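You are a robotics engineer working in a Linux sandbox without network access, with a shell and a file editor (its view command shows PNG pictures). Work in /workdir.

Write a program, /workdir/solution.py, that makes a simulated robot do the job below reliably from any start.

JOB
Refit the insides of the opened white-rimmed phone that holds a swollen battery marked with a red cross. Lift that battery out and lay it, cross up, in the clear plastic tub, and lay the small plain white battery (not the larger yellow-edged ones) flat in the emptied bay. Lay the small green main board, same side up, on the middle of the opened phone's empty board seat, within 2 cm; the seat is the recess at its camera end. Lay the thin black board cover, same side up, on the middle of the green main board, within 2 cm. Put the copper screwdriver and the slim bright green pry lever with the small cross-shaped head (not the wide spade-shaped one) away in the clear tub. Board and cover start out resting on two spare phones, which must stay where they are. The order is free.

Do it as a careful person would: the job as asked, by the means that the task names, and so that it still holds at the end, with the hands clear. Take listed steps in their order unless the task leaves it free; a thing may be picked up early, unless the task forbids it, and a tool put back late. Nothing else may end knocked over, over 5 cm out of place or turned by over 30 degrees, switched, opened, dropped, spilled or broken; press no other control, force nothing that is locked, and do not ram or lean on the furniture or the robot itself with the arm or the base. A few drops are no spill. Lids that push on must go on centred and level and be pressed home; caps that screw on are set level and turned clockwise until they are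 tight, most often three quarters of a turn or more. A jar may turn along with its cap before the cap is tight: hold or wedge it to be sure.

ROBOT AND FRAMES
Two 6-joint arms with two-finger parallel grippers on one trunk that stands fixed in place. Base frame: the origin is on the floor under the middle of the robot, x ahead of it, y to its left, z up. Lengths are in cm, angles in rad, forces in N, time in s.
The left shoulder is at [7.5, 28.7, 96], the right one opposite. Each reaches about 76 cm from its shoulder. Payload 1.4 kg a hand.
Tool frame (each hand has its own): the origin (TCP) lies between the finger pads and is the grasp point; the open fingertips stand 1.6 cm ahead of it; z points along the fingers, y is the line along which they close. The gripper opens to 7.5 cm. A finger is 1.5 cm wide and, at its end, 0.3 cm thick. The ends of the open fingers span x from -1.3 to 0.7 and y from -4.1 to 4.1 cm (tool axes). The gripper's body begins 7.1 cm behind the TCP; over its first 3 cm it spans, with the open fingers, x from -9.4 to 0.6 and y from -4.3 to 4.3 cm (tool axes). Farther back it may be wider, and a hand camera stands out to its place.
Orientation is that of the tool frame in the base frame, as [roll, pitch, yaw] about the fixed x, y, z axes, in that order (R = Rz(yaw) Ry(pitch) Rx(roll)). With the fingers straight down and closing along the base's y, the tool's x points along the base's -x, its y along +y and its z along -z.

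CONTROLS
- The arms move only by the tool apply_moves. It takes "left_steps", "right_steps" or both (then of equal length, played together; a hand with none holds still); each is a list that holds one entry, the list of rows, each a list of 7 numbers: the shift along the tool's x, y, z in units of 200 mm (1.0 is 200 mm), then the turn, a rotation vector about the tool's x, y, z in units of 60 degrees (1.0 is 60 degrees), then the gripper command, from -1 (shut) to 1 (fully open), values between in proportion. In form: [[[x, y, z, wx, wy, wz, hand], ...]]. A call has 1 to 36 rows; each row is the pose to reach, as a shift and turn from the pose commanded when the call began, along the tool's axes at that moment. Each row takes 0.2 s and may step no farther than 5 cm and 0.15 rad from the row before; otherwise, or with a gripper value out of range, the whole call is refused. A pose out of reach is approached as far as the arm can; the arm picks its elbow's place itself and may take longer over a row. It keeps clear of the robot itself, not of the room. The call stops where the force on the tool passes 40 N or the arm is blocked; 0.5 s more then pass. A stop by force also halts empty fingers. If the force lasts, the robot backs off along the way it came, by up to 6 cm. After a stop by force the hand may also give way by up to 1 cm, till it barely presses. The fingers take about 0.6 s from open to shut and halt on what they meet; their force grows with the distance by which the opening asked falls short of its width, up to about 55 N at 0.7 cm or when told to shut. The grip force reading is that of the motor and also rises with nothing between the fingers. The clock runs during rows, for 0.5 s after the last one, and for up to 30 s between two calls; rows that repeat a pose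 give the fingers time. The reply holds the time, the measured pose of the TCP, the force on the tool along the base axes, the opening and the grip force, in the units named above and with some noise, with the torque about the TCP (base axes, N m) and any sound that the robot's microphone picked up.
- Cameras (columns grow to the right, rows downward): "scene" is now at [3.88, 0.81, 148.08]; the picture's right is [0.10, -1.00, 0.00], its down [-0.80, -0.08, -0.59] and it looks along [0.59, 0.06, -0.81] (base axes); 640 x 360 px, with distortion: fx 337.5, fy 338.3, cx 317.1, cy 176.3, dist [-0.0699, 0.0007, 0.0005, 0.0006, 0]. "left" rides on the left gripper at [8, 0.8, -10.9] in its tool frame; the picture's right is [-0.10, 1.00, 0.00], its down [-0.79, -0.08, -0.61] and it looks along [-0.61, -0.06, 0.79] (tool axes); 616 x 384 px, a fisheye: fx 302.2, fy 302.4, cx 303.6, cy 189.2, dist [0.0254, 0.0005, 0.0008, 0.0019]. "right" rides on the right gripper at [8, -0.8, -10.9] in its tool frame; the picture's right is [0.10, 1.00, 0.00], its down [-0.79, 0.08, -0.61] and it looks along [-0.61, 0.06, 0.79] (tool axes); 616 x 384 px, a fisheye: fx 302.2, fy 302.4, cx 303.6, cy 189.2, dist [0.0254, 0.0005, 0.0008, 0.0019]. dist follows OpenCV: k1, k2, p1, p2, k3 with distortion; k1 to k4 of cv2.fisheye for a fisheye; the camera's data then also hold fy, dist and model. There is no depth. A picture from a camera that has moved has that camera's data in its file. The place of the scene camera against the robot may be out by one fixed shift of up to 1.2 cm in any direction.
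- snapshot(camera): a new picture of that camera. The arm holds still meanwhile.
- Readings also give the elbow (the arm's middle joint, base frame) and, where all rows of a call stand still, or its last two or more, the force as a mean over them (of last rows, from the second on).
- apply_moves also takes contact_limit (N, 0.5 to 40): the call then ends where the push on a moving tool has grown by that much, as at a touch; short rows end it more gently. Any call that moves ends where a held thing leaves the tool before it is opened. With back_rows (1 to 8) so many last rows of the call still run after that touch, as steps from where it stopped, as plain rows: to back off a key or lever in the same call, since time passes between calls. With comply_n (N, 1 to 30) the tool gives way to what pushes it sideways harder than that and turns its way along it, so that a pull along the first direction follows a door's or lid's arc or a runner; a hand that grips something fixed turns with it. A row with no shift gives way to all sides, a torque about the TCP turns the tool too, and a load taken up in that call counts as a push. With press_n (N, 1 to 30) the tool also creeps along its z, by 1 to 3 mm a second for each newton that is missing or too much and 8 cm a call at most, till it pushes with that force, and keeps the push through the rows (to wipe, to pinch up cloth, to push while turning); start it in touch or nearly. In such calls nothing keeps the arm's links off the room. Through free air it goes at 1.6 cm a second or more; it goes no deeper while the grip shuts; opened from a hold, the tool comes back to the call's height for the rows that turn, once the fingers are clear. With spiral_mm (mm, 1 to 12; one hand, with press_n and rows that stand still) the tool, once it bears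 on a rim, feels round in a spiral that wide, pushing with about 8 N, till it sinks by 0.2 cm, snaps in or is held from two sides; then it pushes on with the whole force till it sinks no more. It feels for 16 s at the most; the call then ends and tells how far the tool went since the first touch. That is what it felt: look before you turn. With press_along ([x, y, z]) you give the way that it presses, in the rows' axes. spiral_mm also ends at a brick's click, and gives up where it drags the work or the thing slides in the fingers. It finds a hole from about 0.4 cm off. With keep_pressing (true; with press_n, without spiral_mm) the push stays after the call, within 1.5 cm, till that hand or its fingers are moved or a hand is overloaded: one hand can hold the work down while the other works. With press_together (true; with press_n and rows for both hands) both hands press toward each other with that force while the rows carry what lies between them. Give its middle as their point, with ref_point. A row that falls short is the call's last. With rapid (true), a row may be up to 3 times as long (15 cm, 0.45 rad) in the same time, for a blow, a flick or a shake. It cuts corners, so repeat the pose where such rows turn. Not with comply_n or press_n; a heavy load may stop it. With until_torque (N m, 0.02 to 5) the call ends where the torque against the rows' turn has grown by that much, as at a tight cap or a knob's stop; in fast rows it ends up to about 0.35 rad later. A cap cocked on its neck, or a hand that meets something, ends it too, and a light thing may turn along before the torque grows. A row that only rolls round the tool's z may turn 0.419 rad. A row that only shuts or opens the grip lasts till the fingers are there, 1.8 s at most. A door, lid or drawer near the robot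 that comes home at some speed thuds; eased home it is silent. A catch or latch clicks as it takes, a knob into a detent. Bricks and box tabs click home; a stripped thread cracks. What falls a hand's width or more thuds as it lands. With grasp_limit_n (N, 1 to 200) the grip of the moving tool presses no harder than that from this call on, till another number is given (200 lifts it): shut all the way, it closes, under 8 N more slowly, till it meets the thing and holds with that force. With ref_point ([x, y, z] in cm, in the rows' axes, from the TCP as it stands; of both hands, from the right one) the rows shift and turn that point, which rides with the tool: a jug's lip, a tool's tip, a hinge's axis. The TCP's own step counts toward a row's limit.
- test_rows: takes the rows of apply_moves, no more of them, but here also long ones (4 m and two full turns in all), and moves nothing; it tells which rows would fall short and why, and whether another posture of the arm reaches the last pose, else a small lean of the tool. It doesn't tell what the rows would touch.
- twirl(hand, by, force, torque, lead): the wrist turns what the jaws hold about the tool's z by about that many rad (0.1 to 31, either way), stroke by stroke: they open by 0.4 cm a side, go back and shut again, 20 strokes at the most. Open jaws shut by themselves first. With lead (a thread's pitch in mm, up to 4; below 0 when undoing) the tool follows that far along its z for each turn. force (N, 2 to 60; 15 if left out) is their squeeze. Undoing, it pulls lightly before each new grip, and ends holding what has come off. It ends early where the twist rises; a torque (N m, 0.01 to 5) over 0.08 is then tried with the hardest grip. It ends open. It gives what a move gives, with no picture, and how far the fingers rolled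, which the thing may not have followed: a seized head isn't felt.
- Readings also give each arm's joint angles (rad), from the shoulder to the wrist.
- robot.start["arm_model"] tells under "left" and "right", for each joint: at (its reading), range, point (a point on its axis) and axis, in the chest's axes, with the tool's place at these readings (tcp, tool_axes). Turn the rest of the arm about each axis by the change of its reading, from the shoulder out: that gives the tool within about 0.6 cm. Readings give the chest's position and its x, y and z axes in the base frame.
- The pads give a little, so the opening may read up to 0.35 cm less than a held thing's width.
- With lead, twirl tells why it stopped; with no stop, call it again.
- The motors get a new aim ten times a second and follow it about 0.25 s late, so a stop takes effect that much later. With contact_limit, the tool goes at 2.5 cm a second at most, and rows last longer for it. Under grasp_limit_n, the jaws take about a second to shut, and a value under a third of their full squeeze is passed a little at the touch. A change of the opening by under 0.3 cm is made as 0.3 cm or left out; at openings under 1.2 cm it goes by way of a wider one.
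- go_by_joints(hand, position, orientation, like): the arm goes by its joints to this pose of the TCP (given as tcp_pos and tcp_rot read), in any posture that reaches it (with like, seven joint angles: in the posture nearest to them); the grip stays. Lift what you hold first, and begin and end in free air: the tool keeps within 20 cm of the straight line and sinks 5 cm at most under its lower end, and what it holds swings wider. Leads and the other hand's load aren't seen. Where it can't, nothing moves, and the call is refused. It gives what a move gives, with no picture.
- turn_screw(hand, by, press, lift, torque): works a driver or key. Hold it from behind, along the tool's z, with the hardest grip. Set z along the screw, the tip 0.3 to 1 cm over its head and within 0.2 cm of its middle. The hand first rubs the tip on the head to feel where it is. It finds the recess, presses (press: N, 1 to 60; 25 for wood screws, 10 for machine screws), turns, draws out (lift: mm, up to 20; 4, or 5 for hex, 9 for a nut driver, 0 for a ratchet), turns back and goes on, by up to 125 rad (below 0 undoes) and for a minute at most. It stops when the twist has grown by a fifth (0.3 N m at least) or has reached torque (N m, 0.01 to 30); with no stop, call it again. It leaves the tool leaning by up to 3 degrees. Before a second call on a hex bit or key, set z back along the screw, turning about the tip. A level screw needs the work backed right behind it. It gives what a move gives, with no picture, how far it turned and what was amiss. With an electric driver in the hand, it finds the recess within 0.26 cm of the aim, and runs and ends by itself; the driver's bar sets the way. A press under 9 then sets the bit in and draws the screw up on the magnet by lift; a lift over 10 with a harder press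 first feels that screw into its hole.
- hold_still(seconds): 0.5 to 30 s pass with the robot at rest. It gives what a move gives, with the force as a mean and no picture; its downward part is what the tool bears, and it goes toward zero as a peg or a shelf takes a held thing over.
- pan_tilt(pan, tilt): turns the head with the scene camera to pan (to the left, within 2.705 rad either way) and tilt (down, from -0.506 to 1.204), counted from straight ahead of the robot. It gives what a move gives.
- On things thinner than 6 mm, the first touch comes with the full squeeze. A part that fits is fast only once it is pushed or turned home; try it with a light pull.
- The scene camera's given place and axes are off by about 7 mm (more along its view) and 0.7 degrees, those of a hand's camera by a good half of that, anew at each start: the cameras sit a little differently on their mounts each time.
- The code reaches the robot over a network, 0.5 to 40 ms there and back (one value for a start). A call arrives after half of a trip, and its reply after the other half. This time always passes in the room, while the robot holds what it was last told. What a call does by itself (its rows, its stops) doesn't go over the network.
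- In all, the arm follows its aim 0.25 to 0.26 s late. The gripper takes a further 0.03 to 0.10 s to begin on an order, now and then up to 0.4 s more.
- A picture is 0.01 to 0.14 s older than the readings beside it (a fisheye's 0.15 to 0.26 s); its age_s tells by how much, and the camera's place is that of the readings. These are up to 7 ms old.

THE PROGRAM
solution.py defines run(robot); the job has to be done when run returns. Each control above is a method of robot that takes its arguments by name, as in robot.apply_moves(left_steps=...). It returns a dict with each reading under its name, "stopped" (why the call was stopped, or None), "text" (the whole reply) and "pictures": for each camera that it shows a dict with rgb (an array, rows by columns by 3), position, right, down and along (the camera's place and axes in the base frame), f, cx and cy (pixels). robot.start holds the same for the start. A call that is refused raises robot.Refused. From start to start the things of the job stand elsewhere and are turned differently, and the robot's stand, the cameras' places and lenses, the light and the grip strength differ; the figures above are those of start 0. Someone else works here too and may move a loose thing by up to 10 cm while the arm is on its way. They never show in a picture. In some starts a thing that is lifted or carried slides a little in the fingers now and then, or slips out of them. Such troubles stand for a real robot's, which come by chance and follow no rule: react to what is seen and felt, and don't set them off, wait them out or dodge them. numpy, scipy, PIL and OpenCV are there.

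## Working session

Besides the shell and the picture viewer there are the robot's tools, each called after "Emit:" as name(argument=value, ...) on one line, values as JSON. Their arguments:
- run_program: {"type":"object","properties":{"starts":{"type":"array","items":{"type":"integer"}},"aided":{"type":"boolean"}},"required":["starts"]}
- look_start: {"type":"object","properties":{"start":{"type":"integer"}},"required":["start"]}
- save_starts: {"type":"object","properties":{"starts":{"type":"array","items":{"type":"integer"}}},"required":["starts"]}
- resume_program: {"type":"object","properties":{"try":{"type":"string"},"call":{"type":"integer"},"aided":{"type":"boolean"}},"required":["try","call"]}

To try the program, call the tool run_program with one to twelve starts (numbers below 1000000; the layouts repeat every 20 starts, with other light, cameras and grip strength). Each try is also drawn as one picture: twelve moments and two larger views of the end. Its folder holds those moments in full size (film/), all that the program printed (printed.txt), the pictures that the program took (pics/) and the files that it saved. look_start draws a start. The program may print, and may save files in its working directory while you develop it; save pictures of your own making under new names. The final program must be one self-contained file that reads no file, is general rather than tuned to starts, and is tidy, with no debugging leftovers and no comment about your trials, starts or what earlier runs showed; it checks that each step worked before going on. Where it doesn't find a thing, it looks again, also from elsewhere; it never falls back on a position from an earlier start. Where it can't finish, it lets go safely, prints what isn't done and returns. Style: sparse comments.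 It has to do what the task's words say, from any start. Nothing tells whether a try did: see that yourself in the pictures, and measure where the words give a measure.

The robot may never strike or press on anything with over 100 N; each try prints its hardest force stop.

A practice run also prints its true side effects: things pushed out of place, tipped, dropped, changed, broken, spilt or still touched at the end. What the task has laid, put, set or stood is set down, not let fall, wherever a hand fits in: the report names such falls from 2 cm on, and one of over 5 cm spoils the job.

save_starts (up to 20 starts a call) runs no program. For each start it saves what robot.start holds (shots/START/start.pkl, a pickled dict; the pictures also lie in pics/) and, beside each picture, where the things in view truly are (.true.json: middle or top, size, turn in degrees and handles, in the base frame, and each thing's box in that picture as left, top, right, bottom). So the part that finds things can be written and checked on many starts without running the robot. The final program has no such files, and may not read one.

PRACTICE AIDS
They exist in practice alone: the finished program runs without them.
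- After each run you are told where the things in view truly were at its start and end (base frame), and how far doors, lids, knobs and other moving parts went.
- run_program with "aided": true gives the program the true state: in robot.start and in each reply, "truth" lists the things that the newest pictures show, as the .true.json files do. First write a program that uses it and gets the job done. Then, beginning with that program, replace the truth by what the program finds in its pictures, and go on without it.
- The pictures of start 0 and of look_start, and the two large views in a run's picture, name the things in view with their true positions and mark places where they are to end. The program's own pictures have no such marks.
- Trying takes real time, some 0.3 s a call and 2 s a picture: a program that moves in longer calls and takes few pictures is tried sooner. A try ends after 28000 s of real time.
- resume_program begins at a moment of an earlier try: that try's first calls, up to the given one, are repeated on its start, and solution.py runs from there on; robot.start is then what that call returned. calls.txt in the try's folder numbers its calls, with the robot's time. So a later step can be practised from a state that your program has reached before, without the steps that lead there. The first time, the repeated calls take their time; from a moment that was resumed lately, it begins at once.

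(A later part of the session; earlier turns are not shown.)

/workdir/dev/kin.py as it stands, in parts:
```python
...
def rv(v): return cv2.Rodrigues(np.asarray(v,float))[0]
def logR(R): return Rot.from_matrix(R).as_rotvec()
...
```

Emit:
run_program(starts=[8], aided=true)

```text
start 8: the program ran to its end; ended at 57 s after 46 calls; force stops 0; side effects: none; picture: runs/003_start8/film.png
truly, at the start (base frame, cm): screwdriver middle [40.6, -10.0, 76.5], turned -92.0 degrees; parts tub middle [53.0, -16.0, 78.0], turned -90.0 degrees; pry lever middle [38.0, -14.0, 76.2], turned 0.0 degrees; swollen battery middle [44.3, -0.1, 76.8], turned -90.0 degrees; parts tub top [53.0, -16.0, 76.4], turned -90.0 degrees; spare battery middle [41.1, -26.8, 76.2], turned 68.0 degrees; battery bay top [44.1, -0.1, 76.4], turned -90.0 degrees; main board middle [54.4, 9.8, 77.1], turned 137.0 degrees; board cover seat top [50.4, 0.0, 76.5], turned -90.0 degrees; board cover middle [41.0, 14.0, 77.1], turned -90.0 degrees; swivel cap middle [34.7, -10.0, 77.0], turned to 0.0 degrees (shut 0.0, open 360.0); speaker module middle [39.7, 0.0, 76.6], turned -90.0 degrees; phone middle [41.0, 14.0, 76.5], turned 0.0 degrees; small phone frame middle [52.1, -16.2, 76.7], turned -2.0 degrees; opened phone middle [46.0, 0.0, 76.4], turned -90.0 degrees; small phone frame middle [53.6, -16.3, 77.4], turned 3.0 degrees
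truly, at the end (base frame, cm): screwdriver middle [40.6, -10.0, 76.5], turned -92.0 degrees; parts tub middle [53.0, -16.0, 78.0], turned -90.0 degrees; pry lever middle [38.0, -14.0, 76.2], turned 0.0 degrees; swollen battery middle [44.3, -0.1, 76.8], turned -90.0 degrees; parts tub top [53.0, -16.0, 76.4], turned -90.0 degrees; spare battery middle [41.1, -26.8, 76.2], turned 68.0 degrees; battery bay top [44.1, -0.1, 76.4], turned -90.0 degrees; main board middle [54.4, 9.8, 77.1], turned 137.0 degrees; board cover seat top [50.4, 0.0, 76.5], turned -90.0 degrees; board cover middle [41.0, 14.0, 77.1], turned -90.0 degrees; phone middle [41.0, 14.0, 76.5], turned 0.0 degrees; small phone middle [55.0, 13.0, 76.5], turned 0.0 degrees; speaker module middle [39.7, 0.0, 76.6], turned -90.0 degrees; opened phone middle [46.0, 0.0, 76.4], turned -90.0 degrees; swivel cap middle [34.7, -10.0, 77.0], turned to 0.0 degrees (shut 0.0, open 360.0); tweezer leg middle [78.9, 16.7, 77.6], turned to -0.0 degrees (shut 0.0, open 3.0)
truly, parts that move: swivel cap turns from 0 (shut) to 360 (open) degrees: 0 at the start, 0 to 0 on the way, 0 at the end; power key slides from 0 (shut) to 1 (open) mm: -0 at the start, -0 to -0 on the way, -0 at the end; tweezer leg turns from 0 (shut) to 3 (open) degrees: -0 at the start, -0 to -0 on the way, -0 at the end
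_grasp_force: 0.1
right_joint angles: [-0.675, -0.056, 0.0, 1.806, 1.389, 1.573, -0.374]
right_elbow: [6.41, -30.3, 122.4]
chest position: [0.01, 0.01, 95.99]
chest axes: [[1.0, 0.0, 0.0], [0.0, 1.0, 0.0], [0.0, 0.0, 1.0]]
head pan, tilt: [0.002, 1.0] []
snap scene 1.23
taken
right [40, -15, 96] [0.06 0.02 0.3 ] [ 0.5 -0.7  0.1] [-4.4, -1.5, -2.6] None [] 2.23
snap right 1.72
right [42, -5, 92] [-0.88 -4.32  1.93] [ 0.3 -4.5  0.3] [-7.2, -4.9, -2.7] None [] 0.91
snap right 1.56
right [44, 0, 88] [-0.82 -4.32  2.21] [ 0.8 -4.   0.4] [-1.9, -1.9, 0.3] None [] 1.16
snap right 1.92
right [44, 0, 83] [-0.27 -4.1   2.54] [ 0.9 -4.2  0.2] [0.1, 0.3, 2.0] None [] 0.99
snap right 1.53
right [44, 0, 80.5] [-0.09 -4.02  2.58] [ 0.9 -4.2  0.2] [-0.5, -0.4, 1.6] None [] 1.14
snap right 1.51
right [44, 0, 83] [-0.34 -4.28  1.48] [ 0.2 -3.   0.2] [4.0, 2.7, 0.1] None [] 1.39
snap right 1.54
right [44, 0, 83] [-0.14 -4.29  2.12] [ 0.5 -4.3 -0.3] [-4.0, -3.5, 0.2] None [] 2.95
snap right 2.11
right [41, -10, 82] [-0.3  -4.32  1.19] [-0.3 -3.   0.5] [3.0, 1.4, -1.3] None [] 2.63
snap right 1.49
right [38, -14, 82] [-0.29 -4.24  1.09] [-0.1 -3.1 -0.5] [3.5, 2.0, -1.7] None [] 3.6
snap right 2.06
right [41, -27, 83] [-0.19 -4.18  1.71] [-0.  -4.   0.6] [-4.5, 0.2, 0.0] None [] 2.96
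snap right 1.47
right [51, -16, 86] [-0.55 -4.32  2.56] [ 0.7 -4.3  0.3] [-7.8, -2.0, -1.2] None [] 2.1
snap right 2.06
right [22, -45, 100] [-1.31 -4.16 -0.06] [ 0.2 -3.  -0.4] [0.2, 0.5, -1.5] None [] 2.69
left [42, 12, 94] [-0.06 -0.05  0.27] [-0.4 -0.6  0.1] [-6.8, 3.8, -1.9] None [] 2.54
snap left 1.84
left [41, 14, 84] [-0.04 -0.32 -0.06] [-0.1 -0.   0.2] [3.3, -1.4, 0.3] None [] 1.57
snap left 1.55
left [41, 14, 80.5] [ 0.19 -0.38  0.54] [-0.4 -0.7  0.2] [-0.1, 0.1, 2.0] None [] 1.14
snap left 1.49
left [54, 10, 84] [-2.45  0.32 -0.56] [-1.3 -3.1  0.2] [-3.9, 1.7, 1.1] None [] 1.29
snap left 1.45
left [54.4, 9.8, 80.5] [-3.72  1.27 -1.43] [0.2 0.7 0.6] [1.4, -0.7, -0.7] None [] 1.79
snap left 2.07
left [50, 0, 82] [-3.68  1.27 -1.59] [ 0.1  1.  -0.2] [5.4, -3.6, -0.9] None [] 1.87
snap left 1.4
left [42, 30, 90] [-3.56  1.25 -1.25] [ 0.2 -0.  -0. ] [-1.6, -0.5, -0.8] None [] 2.65
snap left 1.83
left [42, 30, 90] [-3.61  1.12 -1.21] [-0.1  0.2 -0. ] [3.5, -0.3, -0.5] None [] 1.08
snap left 1.19
left [42, 30, 90] [-3.61  1.13 -1.21] [-0.1  0.2 -0. ] [3.1, 0.6, -0.2] None [] 1.02
snap left 1.35
left [42, 30, 90] [-3.61  1.13 -1.21] [-0.1  0.2 -0. ] [3.4, -0.2, -0.5] None [] 1.28
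snap left 1.37
```

```bash
cd /workdir && head -30 runs/003_start8/printed.txt | cut -c1-300; ls runs/003_start8 runs/003_start8/pics | head -40; head -8 runs/003_start8/calls.txt | cut -c1-300; python3 -c "
import cv2,numpy as np,pickle
L=pickle.load(open('runs/003_start8/log.pkl','rb'))
print(L[1].keys())
ims=[list(r['pictures'].values())[0]['rgb'][...,::-1] for r in L]
cv2.imwrite('pics/m.png',np.vstack([np.hstack(ims[3+i*3:3+i*3+3]) for i in range(3)]))
cv2.imwrite('pics/m2.png',np.vstack([np.hstack((ims[12:18]+ims[19:])[i*3:i*3+3]) for i in range(3)]))
cv2.imwrite('pics/m3.png',cv2.resize(ims[0],None,fx=2,fy=2,interpolation=cv2.INTER_CUBIC))
"
```

```text
/workdir/runs/003_start8 ['.link', 'solution.py', 'printed.txt', 'pics'] 2 3.13.15 (main, Aug  5 2026, 12:25:43) [GCC 15.3.0] True
left [22, 42, 100] [-0.16 -0.06 -0.09] [ 0.1 -0.1  0.1] [-2.7, -1.8, -1.8] None [] 2.91
right [22, -45, 100] [-0.12  0.19 -0.13] [-0.1 -0.1 -0.1] [-0.9, 2.6, -2.2] None [] 2.91
clock: 3.4
left_tcp_pos: [21.84, 41.94, 99.91]
left_tcp_rot: [3.14, 0.002, -2.84]
left_contact_force: [-2.7, -1.8, -1.8]
left_mean force: [-2.34, -2.09, -2.22]
left_moment: [0.04, 0.0, 0.02]
left_finger_gap: 7.51
left_grasp_force: 0.0
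left_joint angles: [-0.583, -0.12, 0.0, 1.862, 1.398, 1.573, -0.281]
left_elbow: [5.0, 29.3, 122.17]
right_tcp_pos: [21.88, -44.81, 99.87]
right_tcp_rot: [-3.14, 0.002, 2.84]
right_contact_force: [-0.9, 2.6, -2.2]
right_mean force: [-3.25, 2.78, -3.11]
right_moment: [-0.02, 0.0, -0.06]
right_finger_gap: 7.51
right_grasp_force: 0.1
right_joint angles: [-0.675, -0.056, 0.0, 1.806, 1.389, 1.573, -0.374]
right_elbow: [6.41, -30.3, 122.4]
left joints allow a turn about the tool's z of: [1.745, -2.443]
right joints allow a turn about the tool's z of: [2.618, -1.745]
chest position: [0.01, 0.01, 95.99]
chest axes: [[1.0, 0.0, 0.0], [0.0, 1.0, 0.0], [0.0, 0.0, 1.0]]
head pan, tilt: [-0.12, 0.983]
clock: 4.5
left_tcp_pos: [21.84, 41.94, 99.91]
left_tcp_rot: [3.14, 0.002, -2.84]
runs/003_start8:
calls.txt
film
film.png
log.pkl
pics
printed.txt
solution.py

runs/003_start8/pics:
000_left.json
000_left.png
000_right.json
000_right.png
000_scene.json
000_scene.png
003_scene.json
003_scene.png
005_right.json
005_right.png
007_right.json
007_right.png
010_right.json
010_right.png
012_right.json
012_right.png
014_right.json
014_right.png
016_right.json
016_right.png
019_right.json
019_right.png
021_right.json
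021_right.png
024_right.json
024_right.png
026_right.json
026_right.png
029_right.json
029_right.png
1 3.4 s apply_moves
2 4.5 s pan_tilt
3 4.5 s snapshot
4 7.8 s apply_moves
5 7.8 s snapshot
6 9.0 s apply_moves
7 9.0 s snapshot
8 10.6 s apply_moves
dict_keys(['stopped', 'text', 'taken', 'truth', 'pictures'])
```

View /workdir/pics/m.png

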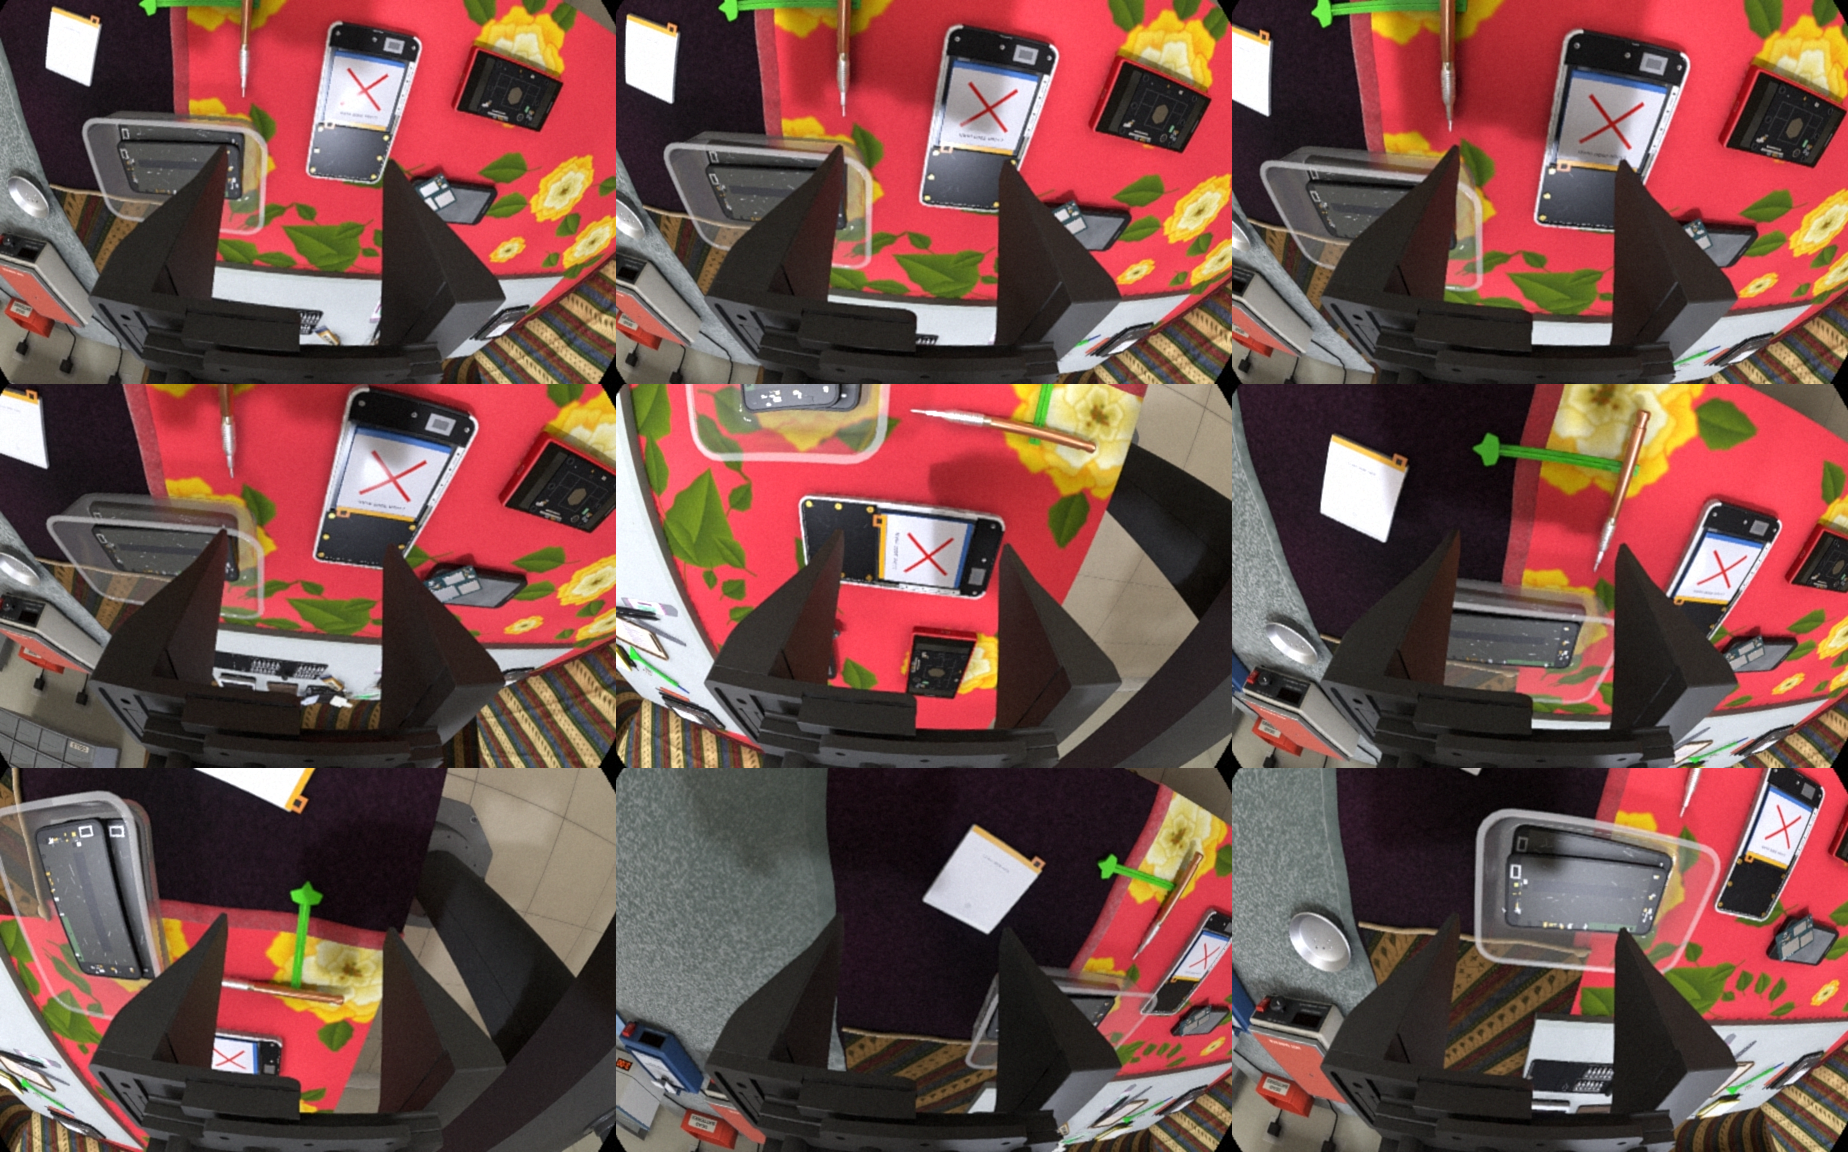

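View /workdir/pics/m2.png

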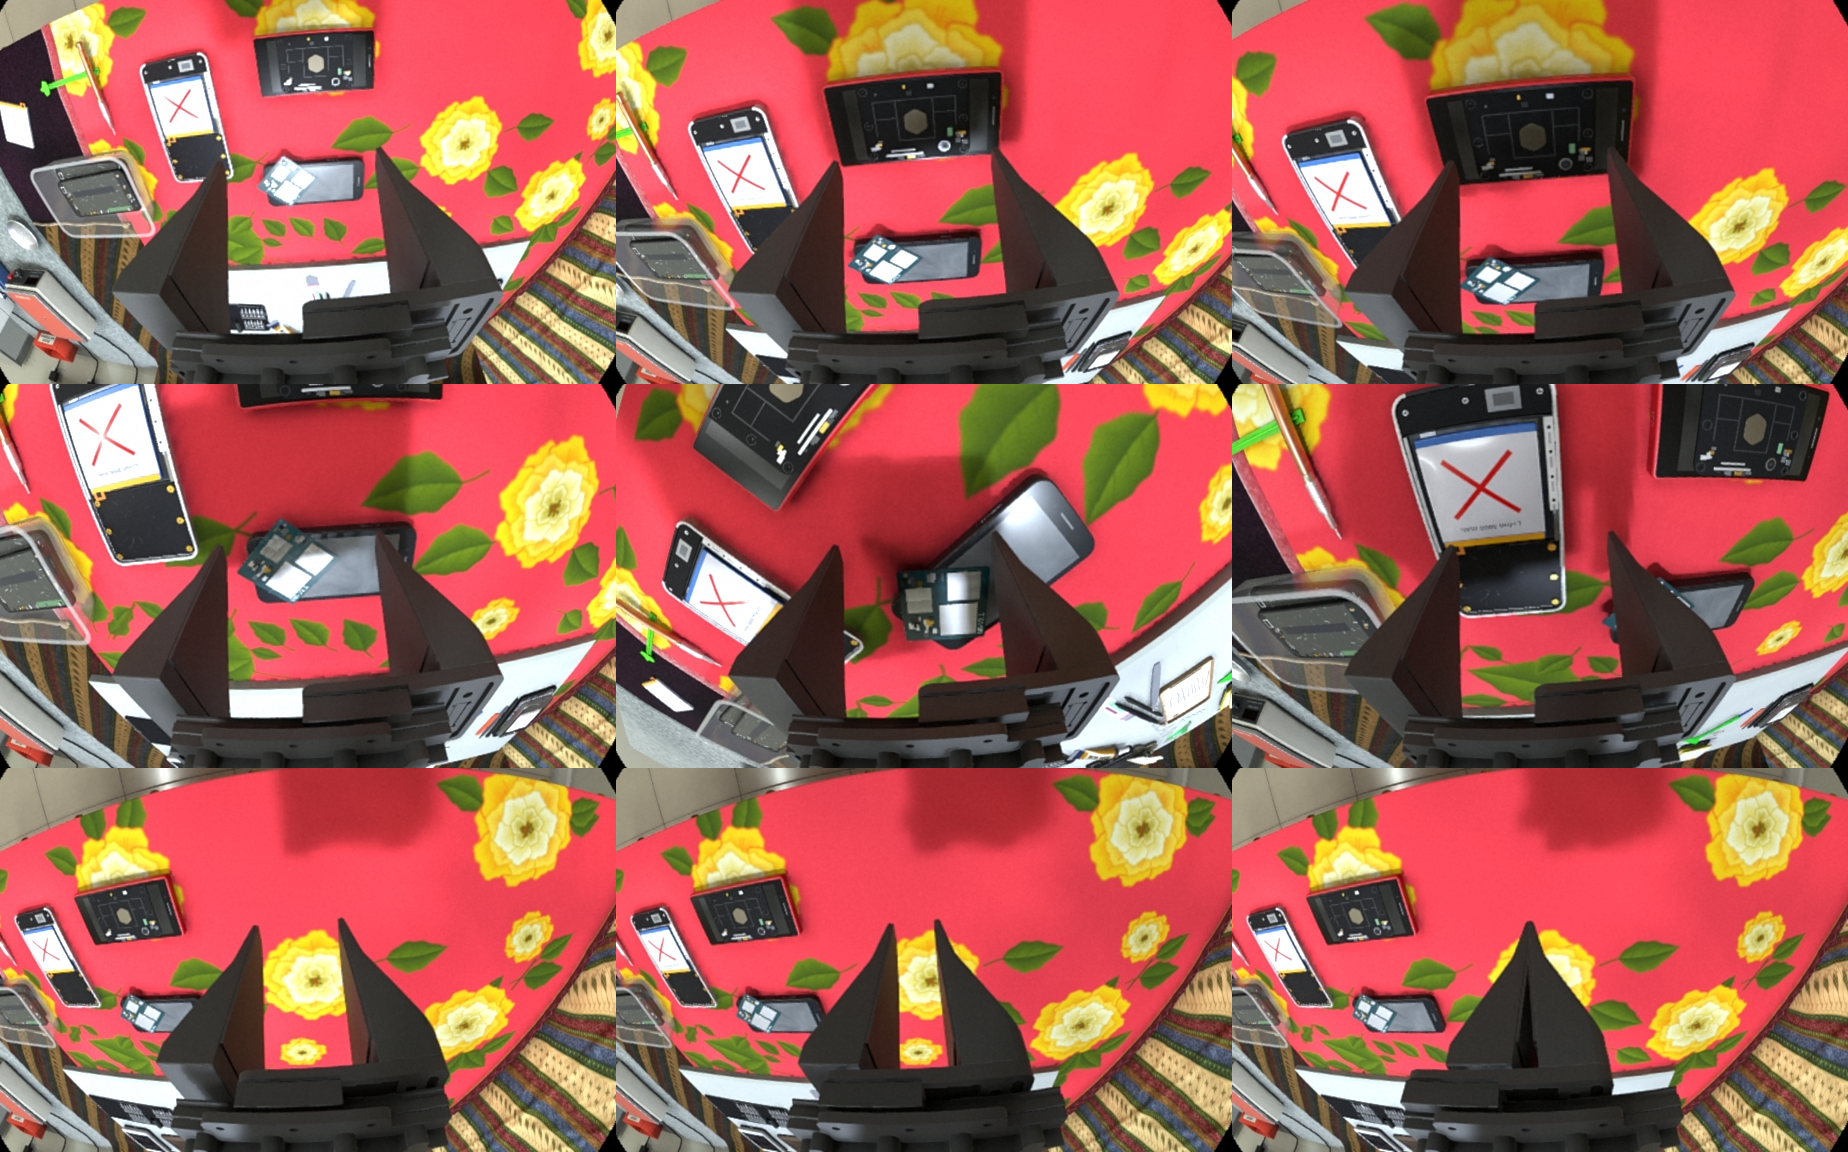

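View /workdir/pics/m3.png

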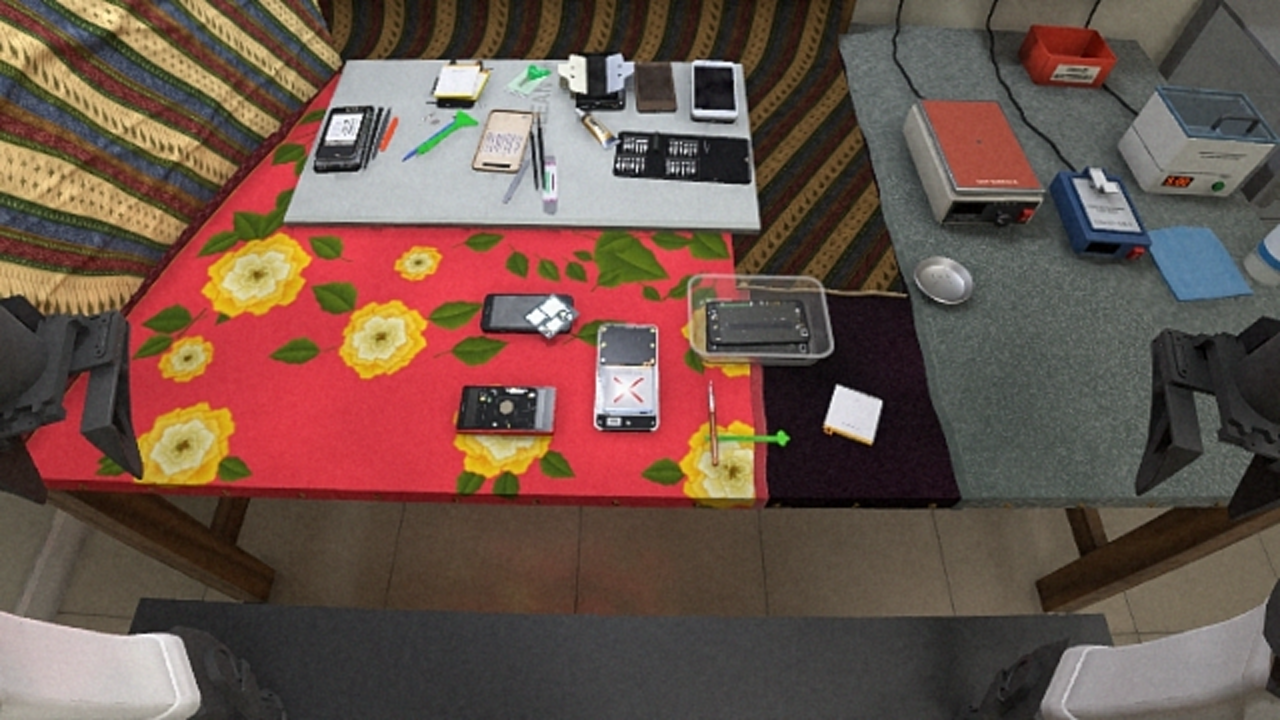

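```bash
cd /workdir && cat > dev/cam0.py <<'E'
import numpy as np, cv2
from kin import *
from scipy.optimize import least_squares
class View:
    def __init__(s,pic):
        s.rgb=np.ascontiguousarray(pic['rgb']);s.p=np.array(pic['position'],float)
        u,_,v=np.linalg.svd(np.column_stack([pic['right'],pic['down'],pic['along']]));s.R=u@v
        s.f=np.array([pic['f'],pic['fy']]);s.c=np.array([pic['cx'],pic['cy']]);s.d=np.array(pic['dist'],float);s.fish=pic['model']=='fisheye'
        s.p0,s.R0=s.p.copy(),s.R.copy()
    def pix(s,C):
        x,y,z=C[...,0],C[...,1],np.maximum(C[...,2],1e-3);k=s.d
        if s.fish:
            r=np.hypot(x,y)+1e-9;t=np.arctan2(r,z);t2=t*t
            m=t*(1+t2*(k[0]+t2*(k[1]+t2*(k[2]+t2*k[3]))))/r;a,b=x*m,y*m
        else:
            x,y=x/z,y/z;r=np.minimum(x*x+y*y,3);m=1+r*(k[0]+r*(k[1]+r*k[4]))
            a=x*m+2*k[2]*x*y+k[3]*(r+2*x*x);b=y*m+k[2]*(r+2*y*y)+2*k[3]*x*y
        return np.stack([a,b],-1)*s.f+s.c
    def project(s,P): return s.pix((P-s.p)@s.R)
    def rays(s,uv):
        K=np.array([[s.f[0],0,s.c[0]],[0,s.f[1],s.c[1]],[0,0,1]]);uv=np.asarray(uv,float).reshape(-1,1,2)
        n=(cv2.fisheye.undistortPoints if s.fish else cv2.undistortPoints)(uv,K,s.d)[:,0]
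        n=np.c_[n,np.ones(len(n))];return n/np.linalg.norm(n,axis=1)[:,None]
    def ortho(s,c,size,res,z,yaw=0):
        a=np.arange(-size[0]/2,size[0]/2+1e-6,res);b=np.arange(-size[1]/2,size[1]/2+1e-6,res)
        A,B=np.meshgrid(a,-b);co,si=np.cos(yaw),np.sin(yaw)
        uv=s.project(np.stack([c[0]+co*A-si*B,c[1]+si*A+co*B,A*0+z],-1)).astype(np.float32)
        return cv2.remap(s.rgb,uv,None,cv2.INTER_CUBIC)
E
cat > /tmp/a.py <<'E'
import sys;sys.path.insert(0,'dev')
from cam0 import *
import pickle
L=pickle.load(open('runs/003_start8/log.pkl','rb'))
V=[View(list(r['pictures'].values())[0]) for r in L]
def crop(v,x0,x1,y0,y1,k): return cv2.resize((255*(v.rgb[y0:y1,x0:x1,::-1]/255.)**.6).astype(np.uint8),None,fx=k,fy=k,interpolation=cv2.INTER_CUBIC)
a=np.hstack([crop(V[15],195,245,145,195,6),crop(V[17],360,410,135,185,6),crop(V[19],230,280,145,195,6),crop(V[19],325,375,135,185,6),crop(V[21],272,322,140,190,6)])
d=pickle.load(open('shots/12/start.pkl','rb'))
b=np.hstack([crop(View(d['pictures']['left']),0,125,215,365,4),crop(V[21],175,425,140,290,4)])
cv2.imwrite('pics/m.png',np.vstack([a,b]))
E
python3 /tmp/a.py; ls runs/003_start8/film
```

```text
00_0s.png
01_4s.png
02_11s.png
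03_11s.png
04_19s.png
05_26s.png
06_32s.png
07_40s.png
08_46s.png
09_46s.png
10_52s.png
11_57s.png
```

View /workdir/pics/m.png

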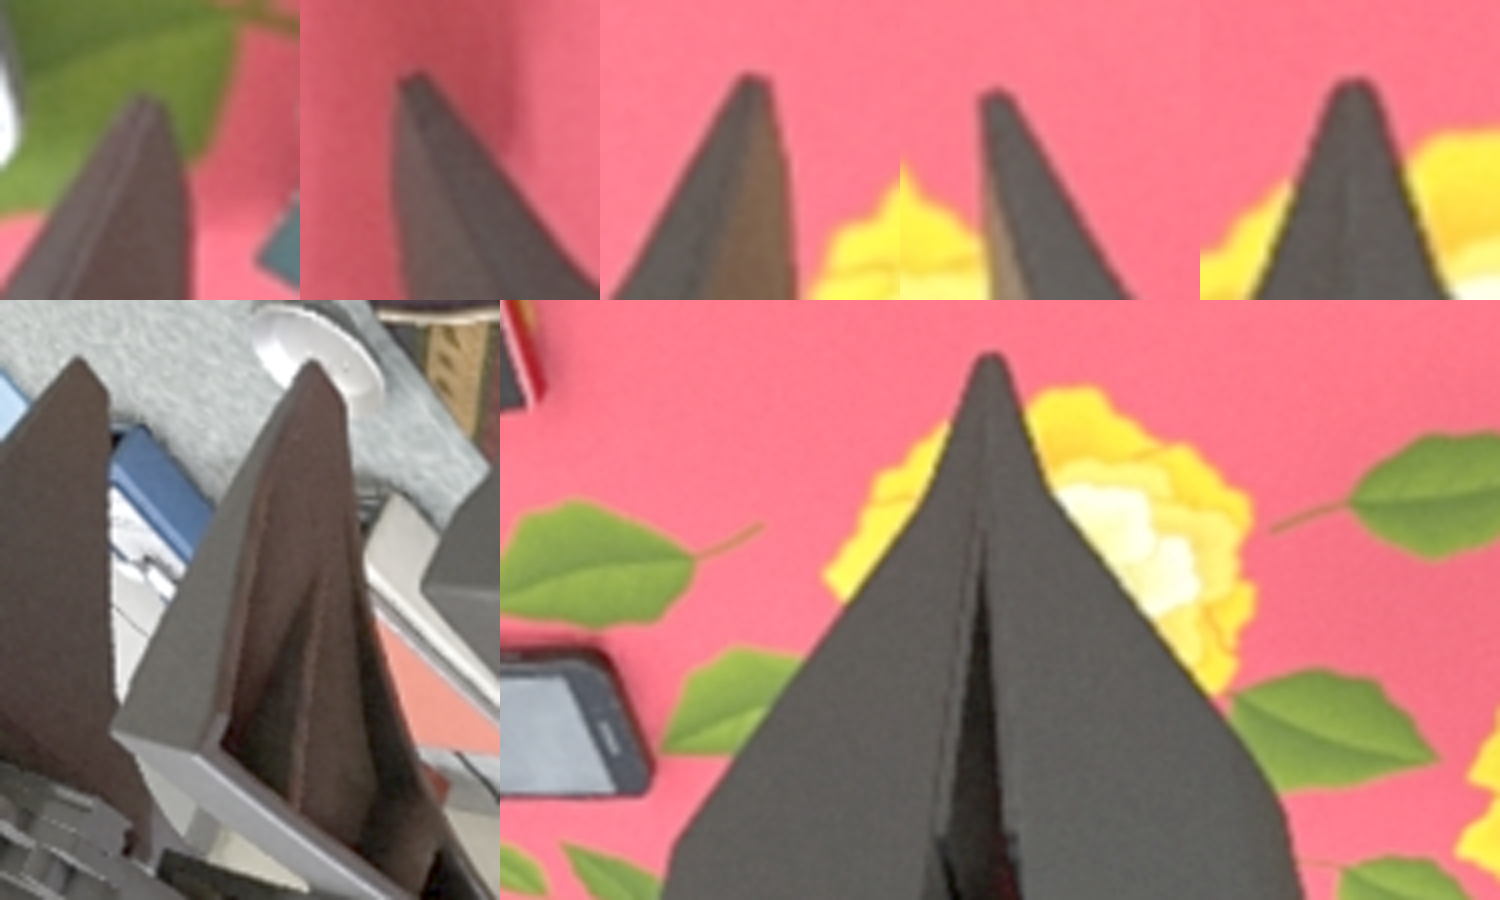

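View /workdir/runs/003_start8/film.png

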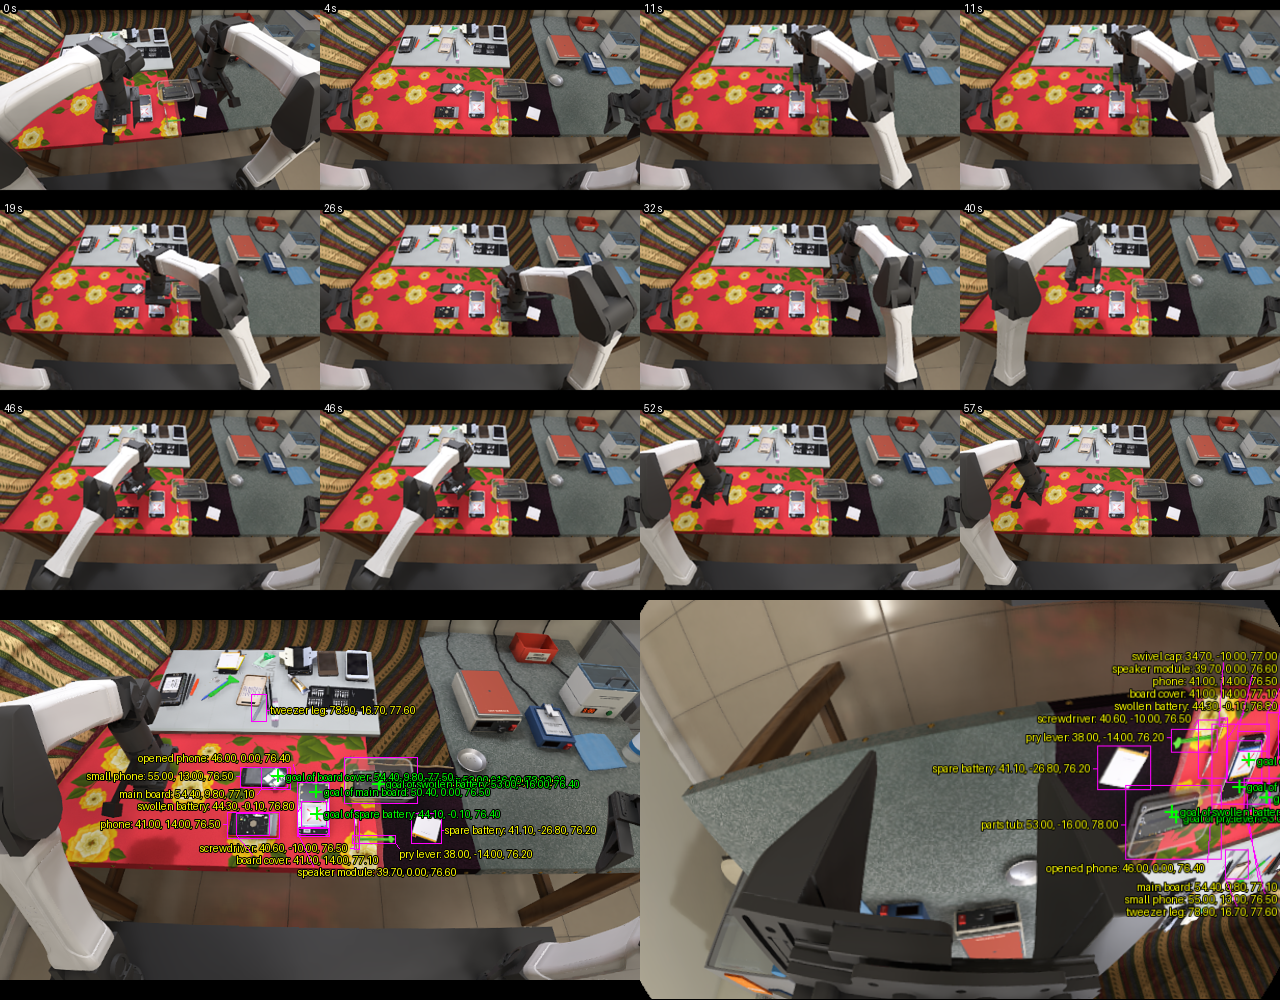

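```bash
cd /workdir && cat > dev/ba0.py <<'E'
import sys;sys.path.insert(0,'dev')
from cam0 import *
import pickle
np.set_printoptions(precision=2,suppress=True,linewidth=200)
L=pickle.load(open('runs/003_start8/log.pkl','rb'))
V=[View(list(r['pictures'].values())[0]) for r in L][:19]
names=[list(r['pictures'])[0] for r in L]
truth={}
for r in L:
    for t in r['truth'] if isinstance(r['truth'],list) else r['truth']['things']:
        if 'centre' in t and 'yaw' in t and 'size' in t: truth[t['name']+str(t['centre'])]=t
for k,t in truth.items(): print(k,t['size'],t['yaw'],t.get('foot_top_z'),end=' ; ')
print()
res=.12
xs=np.arange(33,66,res);ys=np.arange(-45,50,res)
X,Y=np.meshgrid(xs,ys,indexing='ij');G=np.stack([X,Y,X*0+76],-1)
free=np.ones(X.shape,bool)
for t in truth.values():
    a=np.radians(t['yaw']);dx,dy=X-t['centre'][0],Y-t['centre'][1];s=t['size'][:2] if t['name']!='screwdriver' else [1,13]
    m=.4+(t['foot_top_z'][1]-76)*1.3
    free&=~((abs(dx*np.cos(a)+dy*np.sin(a))<s[0]/2+m)&(abs(-dx*np.sin(a)+dy*np.cos(a))<s[1]/2+m))
def feat(v,i):
    uv=v.project(G).astype(np.float32)
    m=np.zeros(v.rgb.shape[:2],np.uint8);m[4:-4,4:-4]=1
    if v.fish:
        for poly in ([(222,135),(240,150),(245,290),(80,300),(140,210)],[(380,135),(400,150),(470,220),(520,300),(365,290),(365,160)],[(70,270),(530,270),(530,384),(70,384)]): cv2.fillPoly(m,[np.array(poly)],0)
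        if i==18: m[130:,120:480]=0
        yy,xx=np.mgrid[:384,:616];m[np.hypot(xx-308,yy-192)>335]=0
    im=cv2.GaussianBlur(cv2.remap(cv2.GaussianBlur(v.rgb.astype(np.float32),(0,0),.6 if v.fish else .1),uv,None,cv2.INTER_LINEAR),(0,0),1.0)
    ok=(cv2.remap(m,uv,None,cv2.INTER_NEAREST)>0)&free
    d=G-v.p;dist=np.linalg.norm(d,axis=-1);px=dist**2/abs(d[...,2])/v.f[0]
    ok&=px<.45
    s=im.sum(-1)+30
    return np.stack([(im[...,0]-im[...,1])/s,(im[...,1]-im[...,2])/s],-1),ok,px
def match(A,B,r,h=12):
    out=[];ok=cv2.erode((A[1]&B[1]).astype(np.uint8),np.ones((2*h+1,2*h+1)))
    for i in range(h+r,X.shape[0]-h-r,h):
        for j in range(h+r,X.shape[1]-h-r,h):
            if not ok[i,j]:continue
            t=A[0][i-h:i+h+1,j-h:j+h+1]
            gx,gy=np.gradient(t,axis=(0,1));M=np.array([[(gx*gx).sum(),(gx*gy).sum()],[(gx*gy).sum(),(gy*gy).sum()]])
            if np.linalg.eigvalsh(M)[0]<.25:continue
            c=cv2.matchTemplate(B[0][i-h-r:i+h+r+1,j-h-r:j+h+r+1],t,cv2.TM_CCOEFF_NORMED)
            a,b=np.unravel_index(c.argmax(),c.shape)
            if c[a,b]<.9 or min(a,b)==0 or max(a,b)==2*r:continue
            w=c[a-1:a+2,b-1:b+2];g=np.array([w[2,1]-w[0,1],w[1,2]-w[1,0]])/2;xy=(w[2,2]+w[0,0]-w[0,2]-w[2,0])/4
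            d=-np.linalg.solve([[w[2,1]+w[0,1]-2*w[1,1],xy],[xy,w[1,2]+w[1,0]-2*w[1,1]]],g)
            if abs(d).max()>1:continue
            out.append((G[i,j],G[i,j]+np.r_[(d+[a-r,b-r])*res,0],np.hypot(A[2][i,j],B[2][i,j])))
    return out
def hit(p,R,c):
    d=c@R.T;return (p+d*((76-p[2])/d[:,2])[:,None])[:,:2]
def ba(M,fs,free0):
    n=len(V)
    def f(x):
        x=x.reshape(n,6);P=[(v.p0+x[i,:3],rv(x[i,3:]/30)@v.R0) for i,v in enumerate(V)]
        r=[((hit(*P[i],a)-hit(*P[j],b))/s[:,None]/fs).ravel() for i,j,a,b,s in M]
        r=np.concatenate(r);r=np.sign(r)*np.sqrt(np.log1p(r*r))
        return np.concatenate([r,x[0]/(.4 if free0 else .001),x[1:].ravel()/3])
    x0=np.concatenate([np.r_[v.p-v.p0,logR(v.R@v.R0.T)*30] for v in V])
    x=least_squares(f,x0,max_nfev=25).x.reshape(n,6)
    for i,v in enumerate(V): v.p=v.p0+x[i,:3];v.R=rv(x[i,3:]/30)@v.R0
for it,(r,fs) in enumerate([(25,2),(10,1),(5,.3),(3,.2)]):
    F=[feat(v,i) for i,v in enumerate(V)];M=[]
    for i in range(1 if it<2 else len(V)):
        for j in range(i+1,len(V)):
            m=match(F[i],F[j],r,18 if it==0 else 12)
            if m: M.append((i,j,(np.array([a for a,b,s in m])-V[i].p)@V[i].R,(np.array([b for a,b,s in m])-V[j].p)@V[j].R,np.array([s for a,b,s in m])))
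    ba(M,fs,it>=2)
    e=np.concatenate([np.linalg.norm(hit(V[i].p,V[i].R,a)-hit(V[j].p,V[j].R,b),axis=1)/s for i,j,a,b,s in M]);print(it,len(e),np.median(e))
    if it in(3,):
      for i,v in enumerate(V):
        sg=1 if names[i]=='left' else -1
        Rtc=np.array([[-.1*sg,1,0],[-.79,-.08*sg,-.61],[-.61,-.06*sg,.79]]).T;tc=-np.array([8,.8*sg,-10.9])@Rtc
        print(i,names[i],sum(len(m[4]) for m in M if i in m[:2]),'tcp',v.p0+v.R0@tc,'dcam',v.p-v.p0,'dtcp',v.p+v.R@tc-v.p0-v.R0@tc,'rot',np.degrees(logR(v.R@v.R0.T)))
pickle.dump(V,open('dev/v8.pkl','wb'))
E
time python3 dev/ba0.py
```

```text
screwdriver[40.6, -10.0, 76.5] [0.7, 0.8, 10.8] -92.0 [75.7, 77.4] ; parts tub[53.0, -16.0, 78.0] [17.4, 12.4, 4.0] -90.0 [76.0, 80.0] ; pry lever[38.0, -14.0, 76.2] [1.9, 9.8, 0.5] 0.0 [76.0, 76.5] ; swollen battery[44.3, -0.1, 76.8] [5.8, 6.9, 0.8] -90.0 [76.3, 77.2] ; spare battery[41.1, -26.8, 76.2] [5.8, 6.9, 0.4] 68.0 [76.0, 76.4] ; main board[54.4, 9.8, 77.1] [5.4, 5.0, 0.2] 137.0 [77.0, 77.2] ; board cover[41.0, 14.0, 77.1] [6.9, 5.4, 0.1] -90.0 [77.0, 77.2] ; phone[41.0, 14.0, 76.5] [6.2, 11.4, 1.0] 0.0 [76.0, 77.0] ; small phone frame[52.1, -16.2, 76.7] [6.6, 12.8, 0.6] -2.0 [76.4, 77.0] ; small phone frame[53.6, -16.3, 77.4] [6.6, 12.8, 0.6] 3.0 [77.0, 77.7] ; speaker module[39.7, 0.0, 76.6] [6.9, 1.6, 0.2] -90.0 [76.5, 76.7] ; opened phone[46.0, 0.0, 76.4] [7.5, 14.8, 0.7] -90.0 [76.0, 76.7] ; screw dish[61.5, -42.5, 76.7] [8.0, 7.8, 1.4] -90.0 [76.0, 77.4] ; small phone[55.0, 13.0, 76.5] [5.9, 11.6, 1.0] 0.0 [76.0, 77.0] ; tiny screw[39.5, 3.0, 76.6] [0.3, 0.3, 0.3] -90.0 [76.4, 76.7] ; tiny screw[39.5, -0.2, 76.6] [0.3, 0.3, 0.3] -90.0 [76.4, 76.7] ; tiny screw[39.5, -3.1, 76.6] [0.3, 0.3, 0.3] -90.0 [76.4, 76.7] ; 
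0 135 0.1619245119663043
1 133 0.11176699828915086
2 540 0.06207562509089483
3 411 0.05526291515809851
0 scene 97 tcp [ 10.98   0.02 136.31] dcam [-0.01 -0.07 -0.23] dtcp [-0.02 -0.18 -0.23] rot [-0.47  0.04 -0.18]
1 right 26 tcp [ 40.13 -14.98  96.31] dcam [-0.28  0.01  0.16] dtcp [-0.44 -0.14  0.03] rot [-0.86  0.81  0.07]
2 right 70 tcp [41.2  -9.31 93.97] dcam [ 0.27 -0.09  0.25] dtcp [-0.04 -0.27  0.05] rot [-0.95  1.53  0.05]
3 right 65 tcp [43.26 -4.31 90.24] dcam [ 0.39 -0.2   0.26] dtcp [ 0.05 -0.43 -0.04] rot [-1.31  1.84  0.05]
4 right 37 tcp [43.81 -4.12 85.57] dcam [-0.07 -0.12  0.08] dtcp [-0.25 -0.38 -0.1 ] rot [-1.55  1.01  0.18]
5 right 28 tcp [43.97 -4.01 83.13] dcam [ 0.07 -0.39  0.1 ] dtcp [-0.19 -0.59 -0.13] rot [-1.37  1.37  0.35]
6 right 28 tcp [43.72 -4.26 84.51] dcam [-0.02 -0.44  0.02] dtcp [-0.18 -0.68 -0.25] rot [-1.9   1.22  0.03]
7 right 25 tcp [43.87 -4.25 85.13] dcam [ 0.48  0.22 -0.2 ] dtcp [ 0.11  0.05 -0.33] rot [-0.92  1.58  0.44]
8 right 8 tcp [ 40.78 -14.31  83.21] dcam [-0.36 -0.01 -0.35] dtcp [-0.5  -0.14 -0.48] rot [-0.85  0.79  0.2 ]
9 right 0 tcp [ 37.74 -18.21  83.1 ] dcam [0. 0. 0.] dtcp [ 0.  0. -0.] rot [0. 0. 0.]
10 right 0 tcp [ 40.83 -31.18  84.74] dcam [0. 0. 0.] dtcp [-0.  0. -0.] rot [0. 0. 0.]
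11 right 28 tcp [ 50.53 -20.32  88.6 ] dcam [ 0.48 -0.27 -0.56] dtcp [ 0.18 -0.15 -0.8 ] rot [0.28 1.59 0.43]
12 left 101 tcp [41.91 11.94 94.34] dcam [0.22 0.88 0.54] dtcp [-0.03  1.1   0.34] rot [ 1.34  1.3  -0.24]
13 left 68 tcp [40.92 13.68 84.01] dcam [0.09 0.84 0.4 ] dtcp [-0.18  1.01  0.2 ] rot [ 1.28  1.38 -0.51]
14 left 65 tcp [41.19 13.61 81.1 ] dcam [0.06 0.86 0.4 ] dtcp [-0.2   1.03  0.2 ] rot [ 1.24  1.31 -0.5 ]
15 left 103 tcp [51.56 10.34 83.47] dcam [-0.62  0.81  0.18] dtcp [-1.34  1.17 -0.4 ] rot [ 2.26  3.8  -0.38]
16 left 25 tcp [50.66 11.05 79.13] dcam [-0.08  0.99  0.13] dtcp [-0.28  1.15 -0.05] rot [ 0.97  0.92 -0.26]
17 left 48 tcp [46.28  1.27 80.48] dcam [0.   0.75 0.26] dtcp [-0.25  1.    0.02] rot [ 1.49  1.43 -0.1 ]
18 left 0 tcp [38.44 31.25 88.82] dcam [0. 0. 0.] dtcp [ 0.  0. -0.] rot [0. 0. 0.]
real	0m11.573s
user	0m14.357s
sys	0m0.608s
```

```bash
cd /workdir && cat > dev/show.py <<'E'
import cv2,numpy as np
def grid(im,size,res,gamma=1):
    im=(255*(im[...,::-1]/255.)**gamma).astype(np.uint8).copy();h,w=im.shape[:2]
    for a in range(-int(size[0]/2),int(size[0]/2)+1):
        u=int(round((a+size[0]/2)/res));cv2.putText(im,str(a),(u-5,12),0,.4,(0,255,255),1)
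        for b in range(-int(size[1]/2),int(size[1]/2)+1):
            v=int(round((size[1]/2-b)/res));cv2.drawMarker(im,(u,v),(255,255,0),cv2.MARKER_CROSS,5 if a or b else 11,1)
            if a==0: cv2.putText(im,str(b),(0,v+4),0,.4,(0,255,255),1)
    return im
def tile(ims,n):
    h=max(i.shape[0] for i in ims);w=max(i.shape[1] for i in ims)
    ims=[np.pad(i,((0,h-i.shape[0]),(0,w-i.shape[1]),(0,0))) for i in ims]
    while len(ims)%n: ims.append(ims[0]*0)
    return np.vstack([np.hstack(ims[i:i+n]) for i in range(0,len(ims),n)])
E
cat > /tmp/a.py <<'E'
import sys;sys.path.insert(0,'dev')
from cam0 import *
from show import *
import pickle
V=pickle.load(open('dev/v8.pkl','rb'))
def o(i,c,s,z,yaw=0,g=1,res=.018): return grid(V[i].ortho(c,s,res,z,np.radians(yaw)),s,res,g)
cv2.imwrite('pics/m.png',tile([o(17,(46,0),(16,9),76.7),o(5,(46,0),(16,9),76.7),o(7,(46,0),(16,9),76.7),o(14,(41,14),(16,9),77.1,-90,.6)],2))
E
python3 /tmp/a.py
```

```text
(no output)
```

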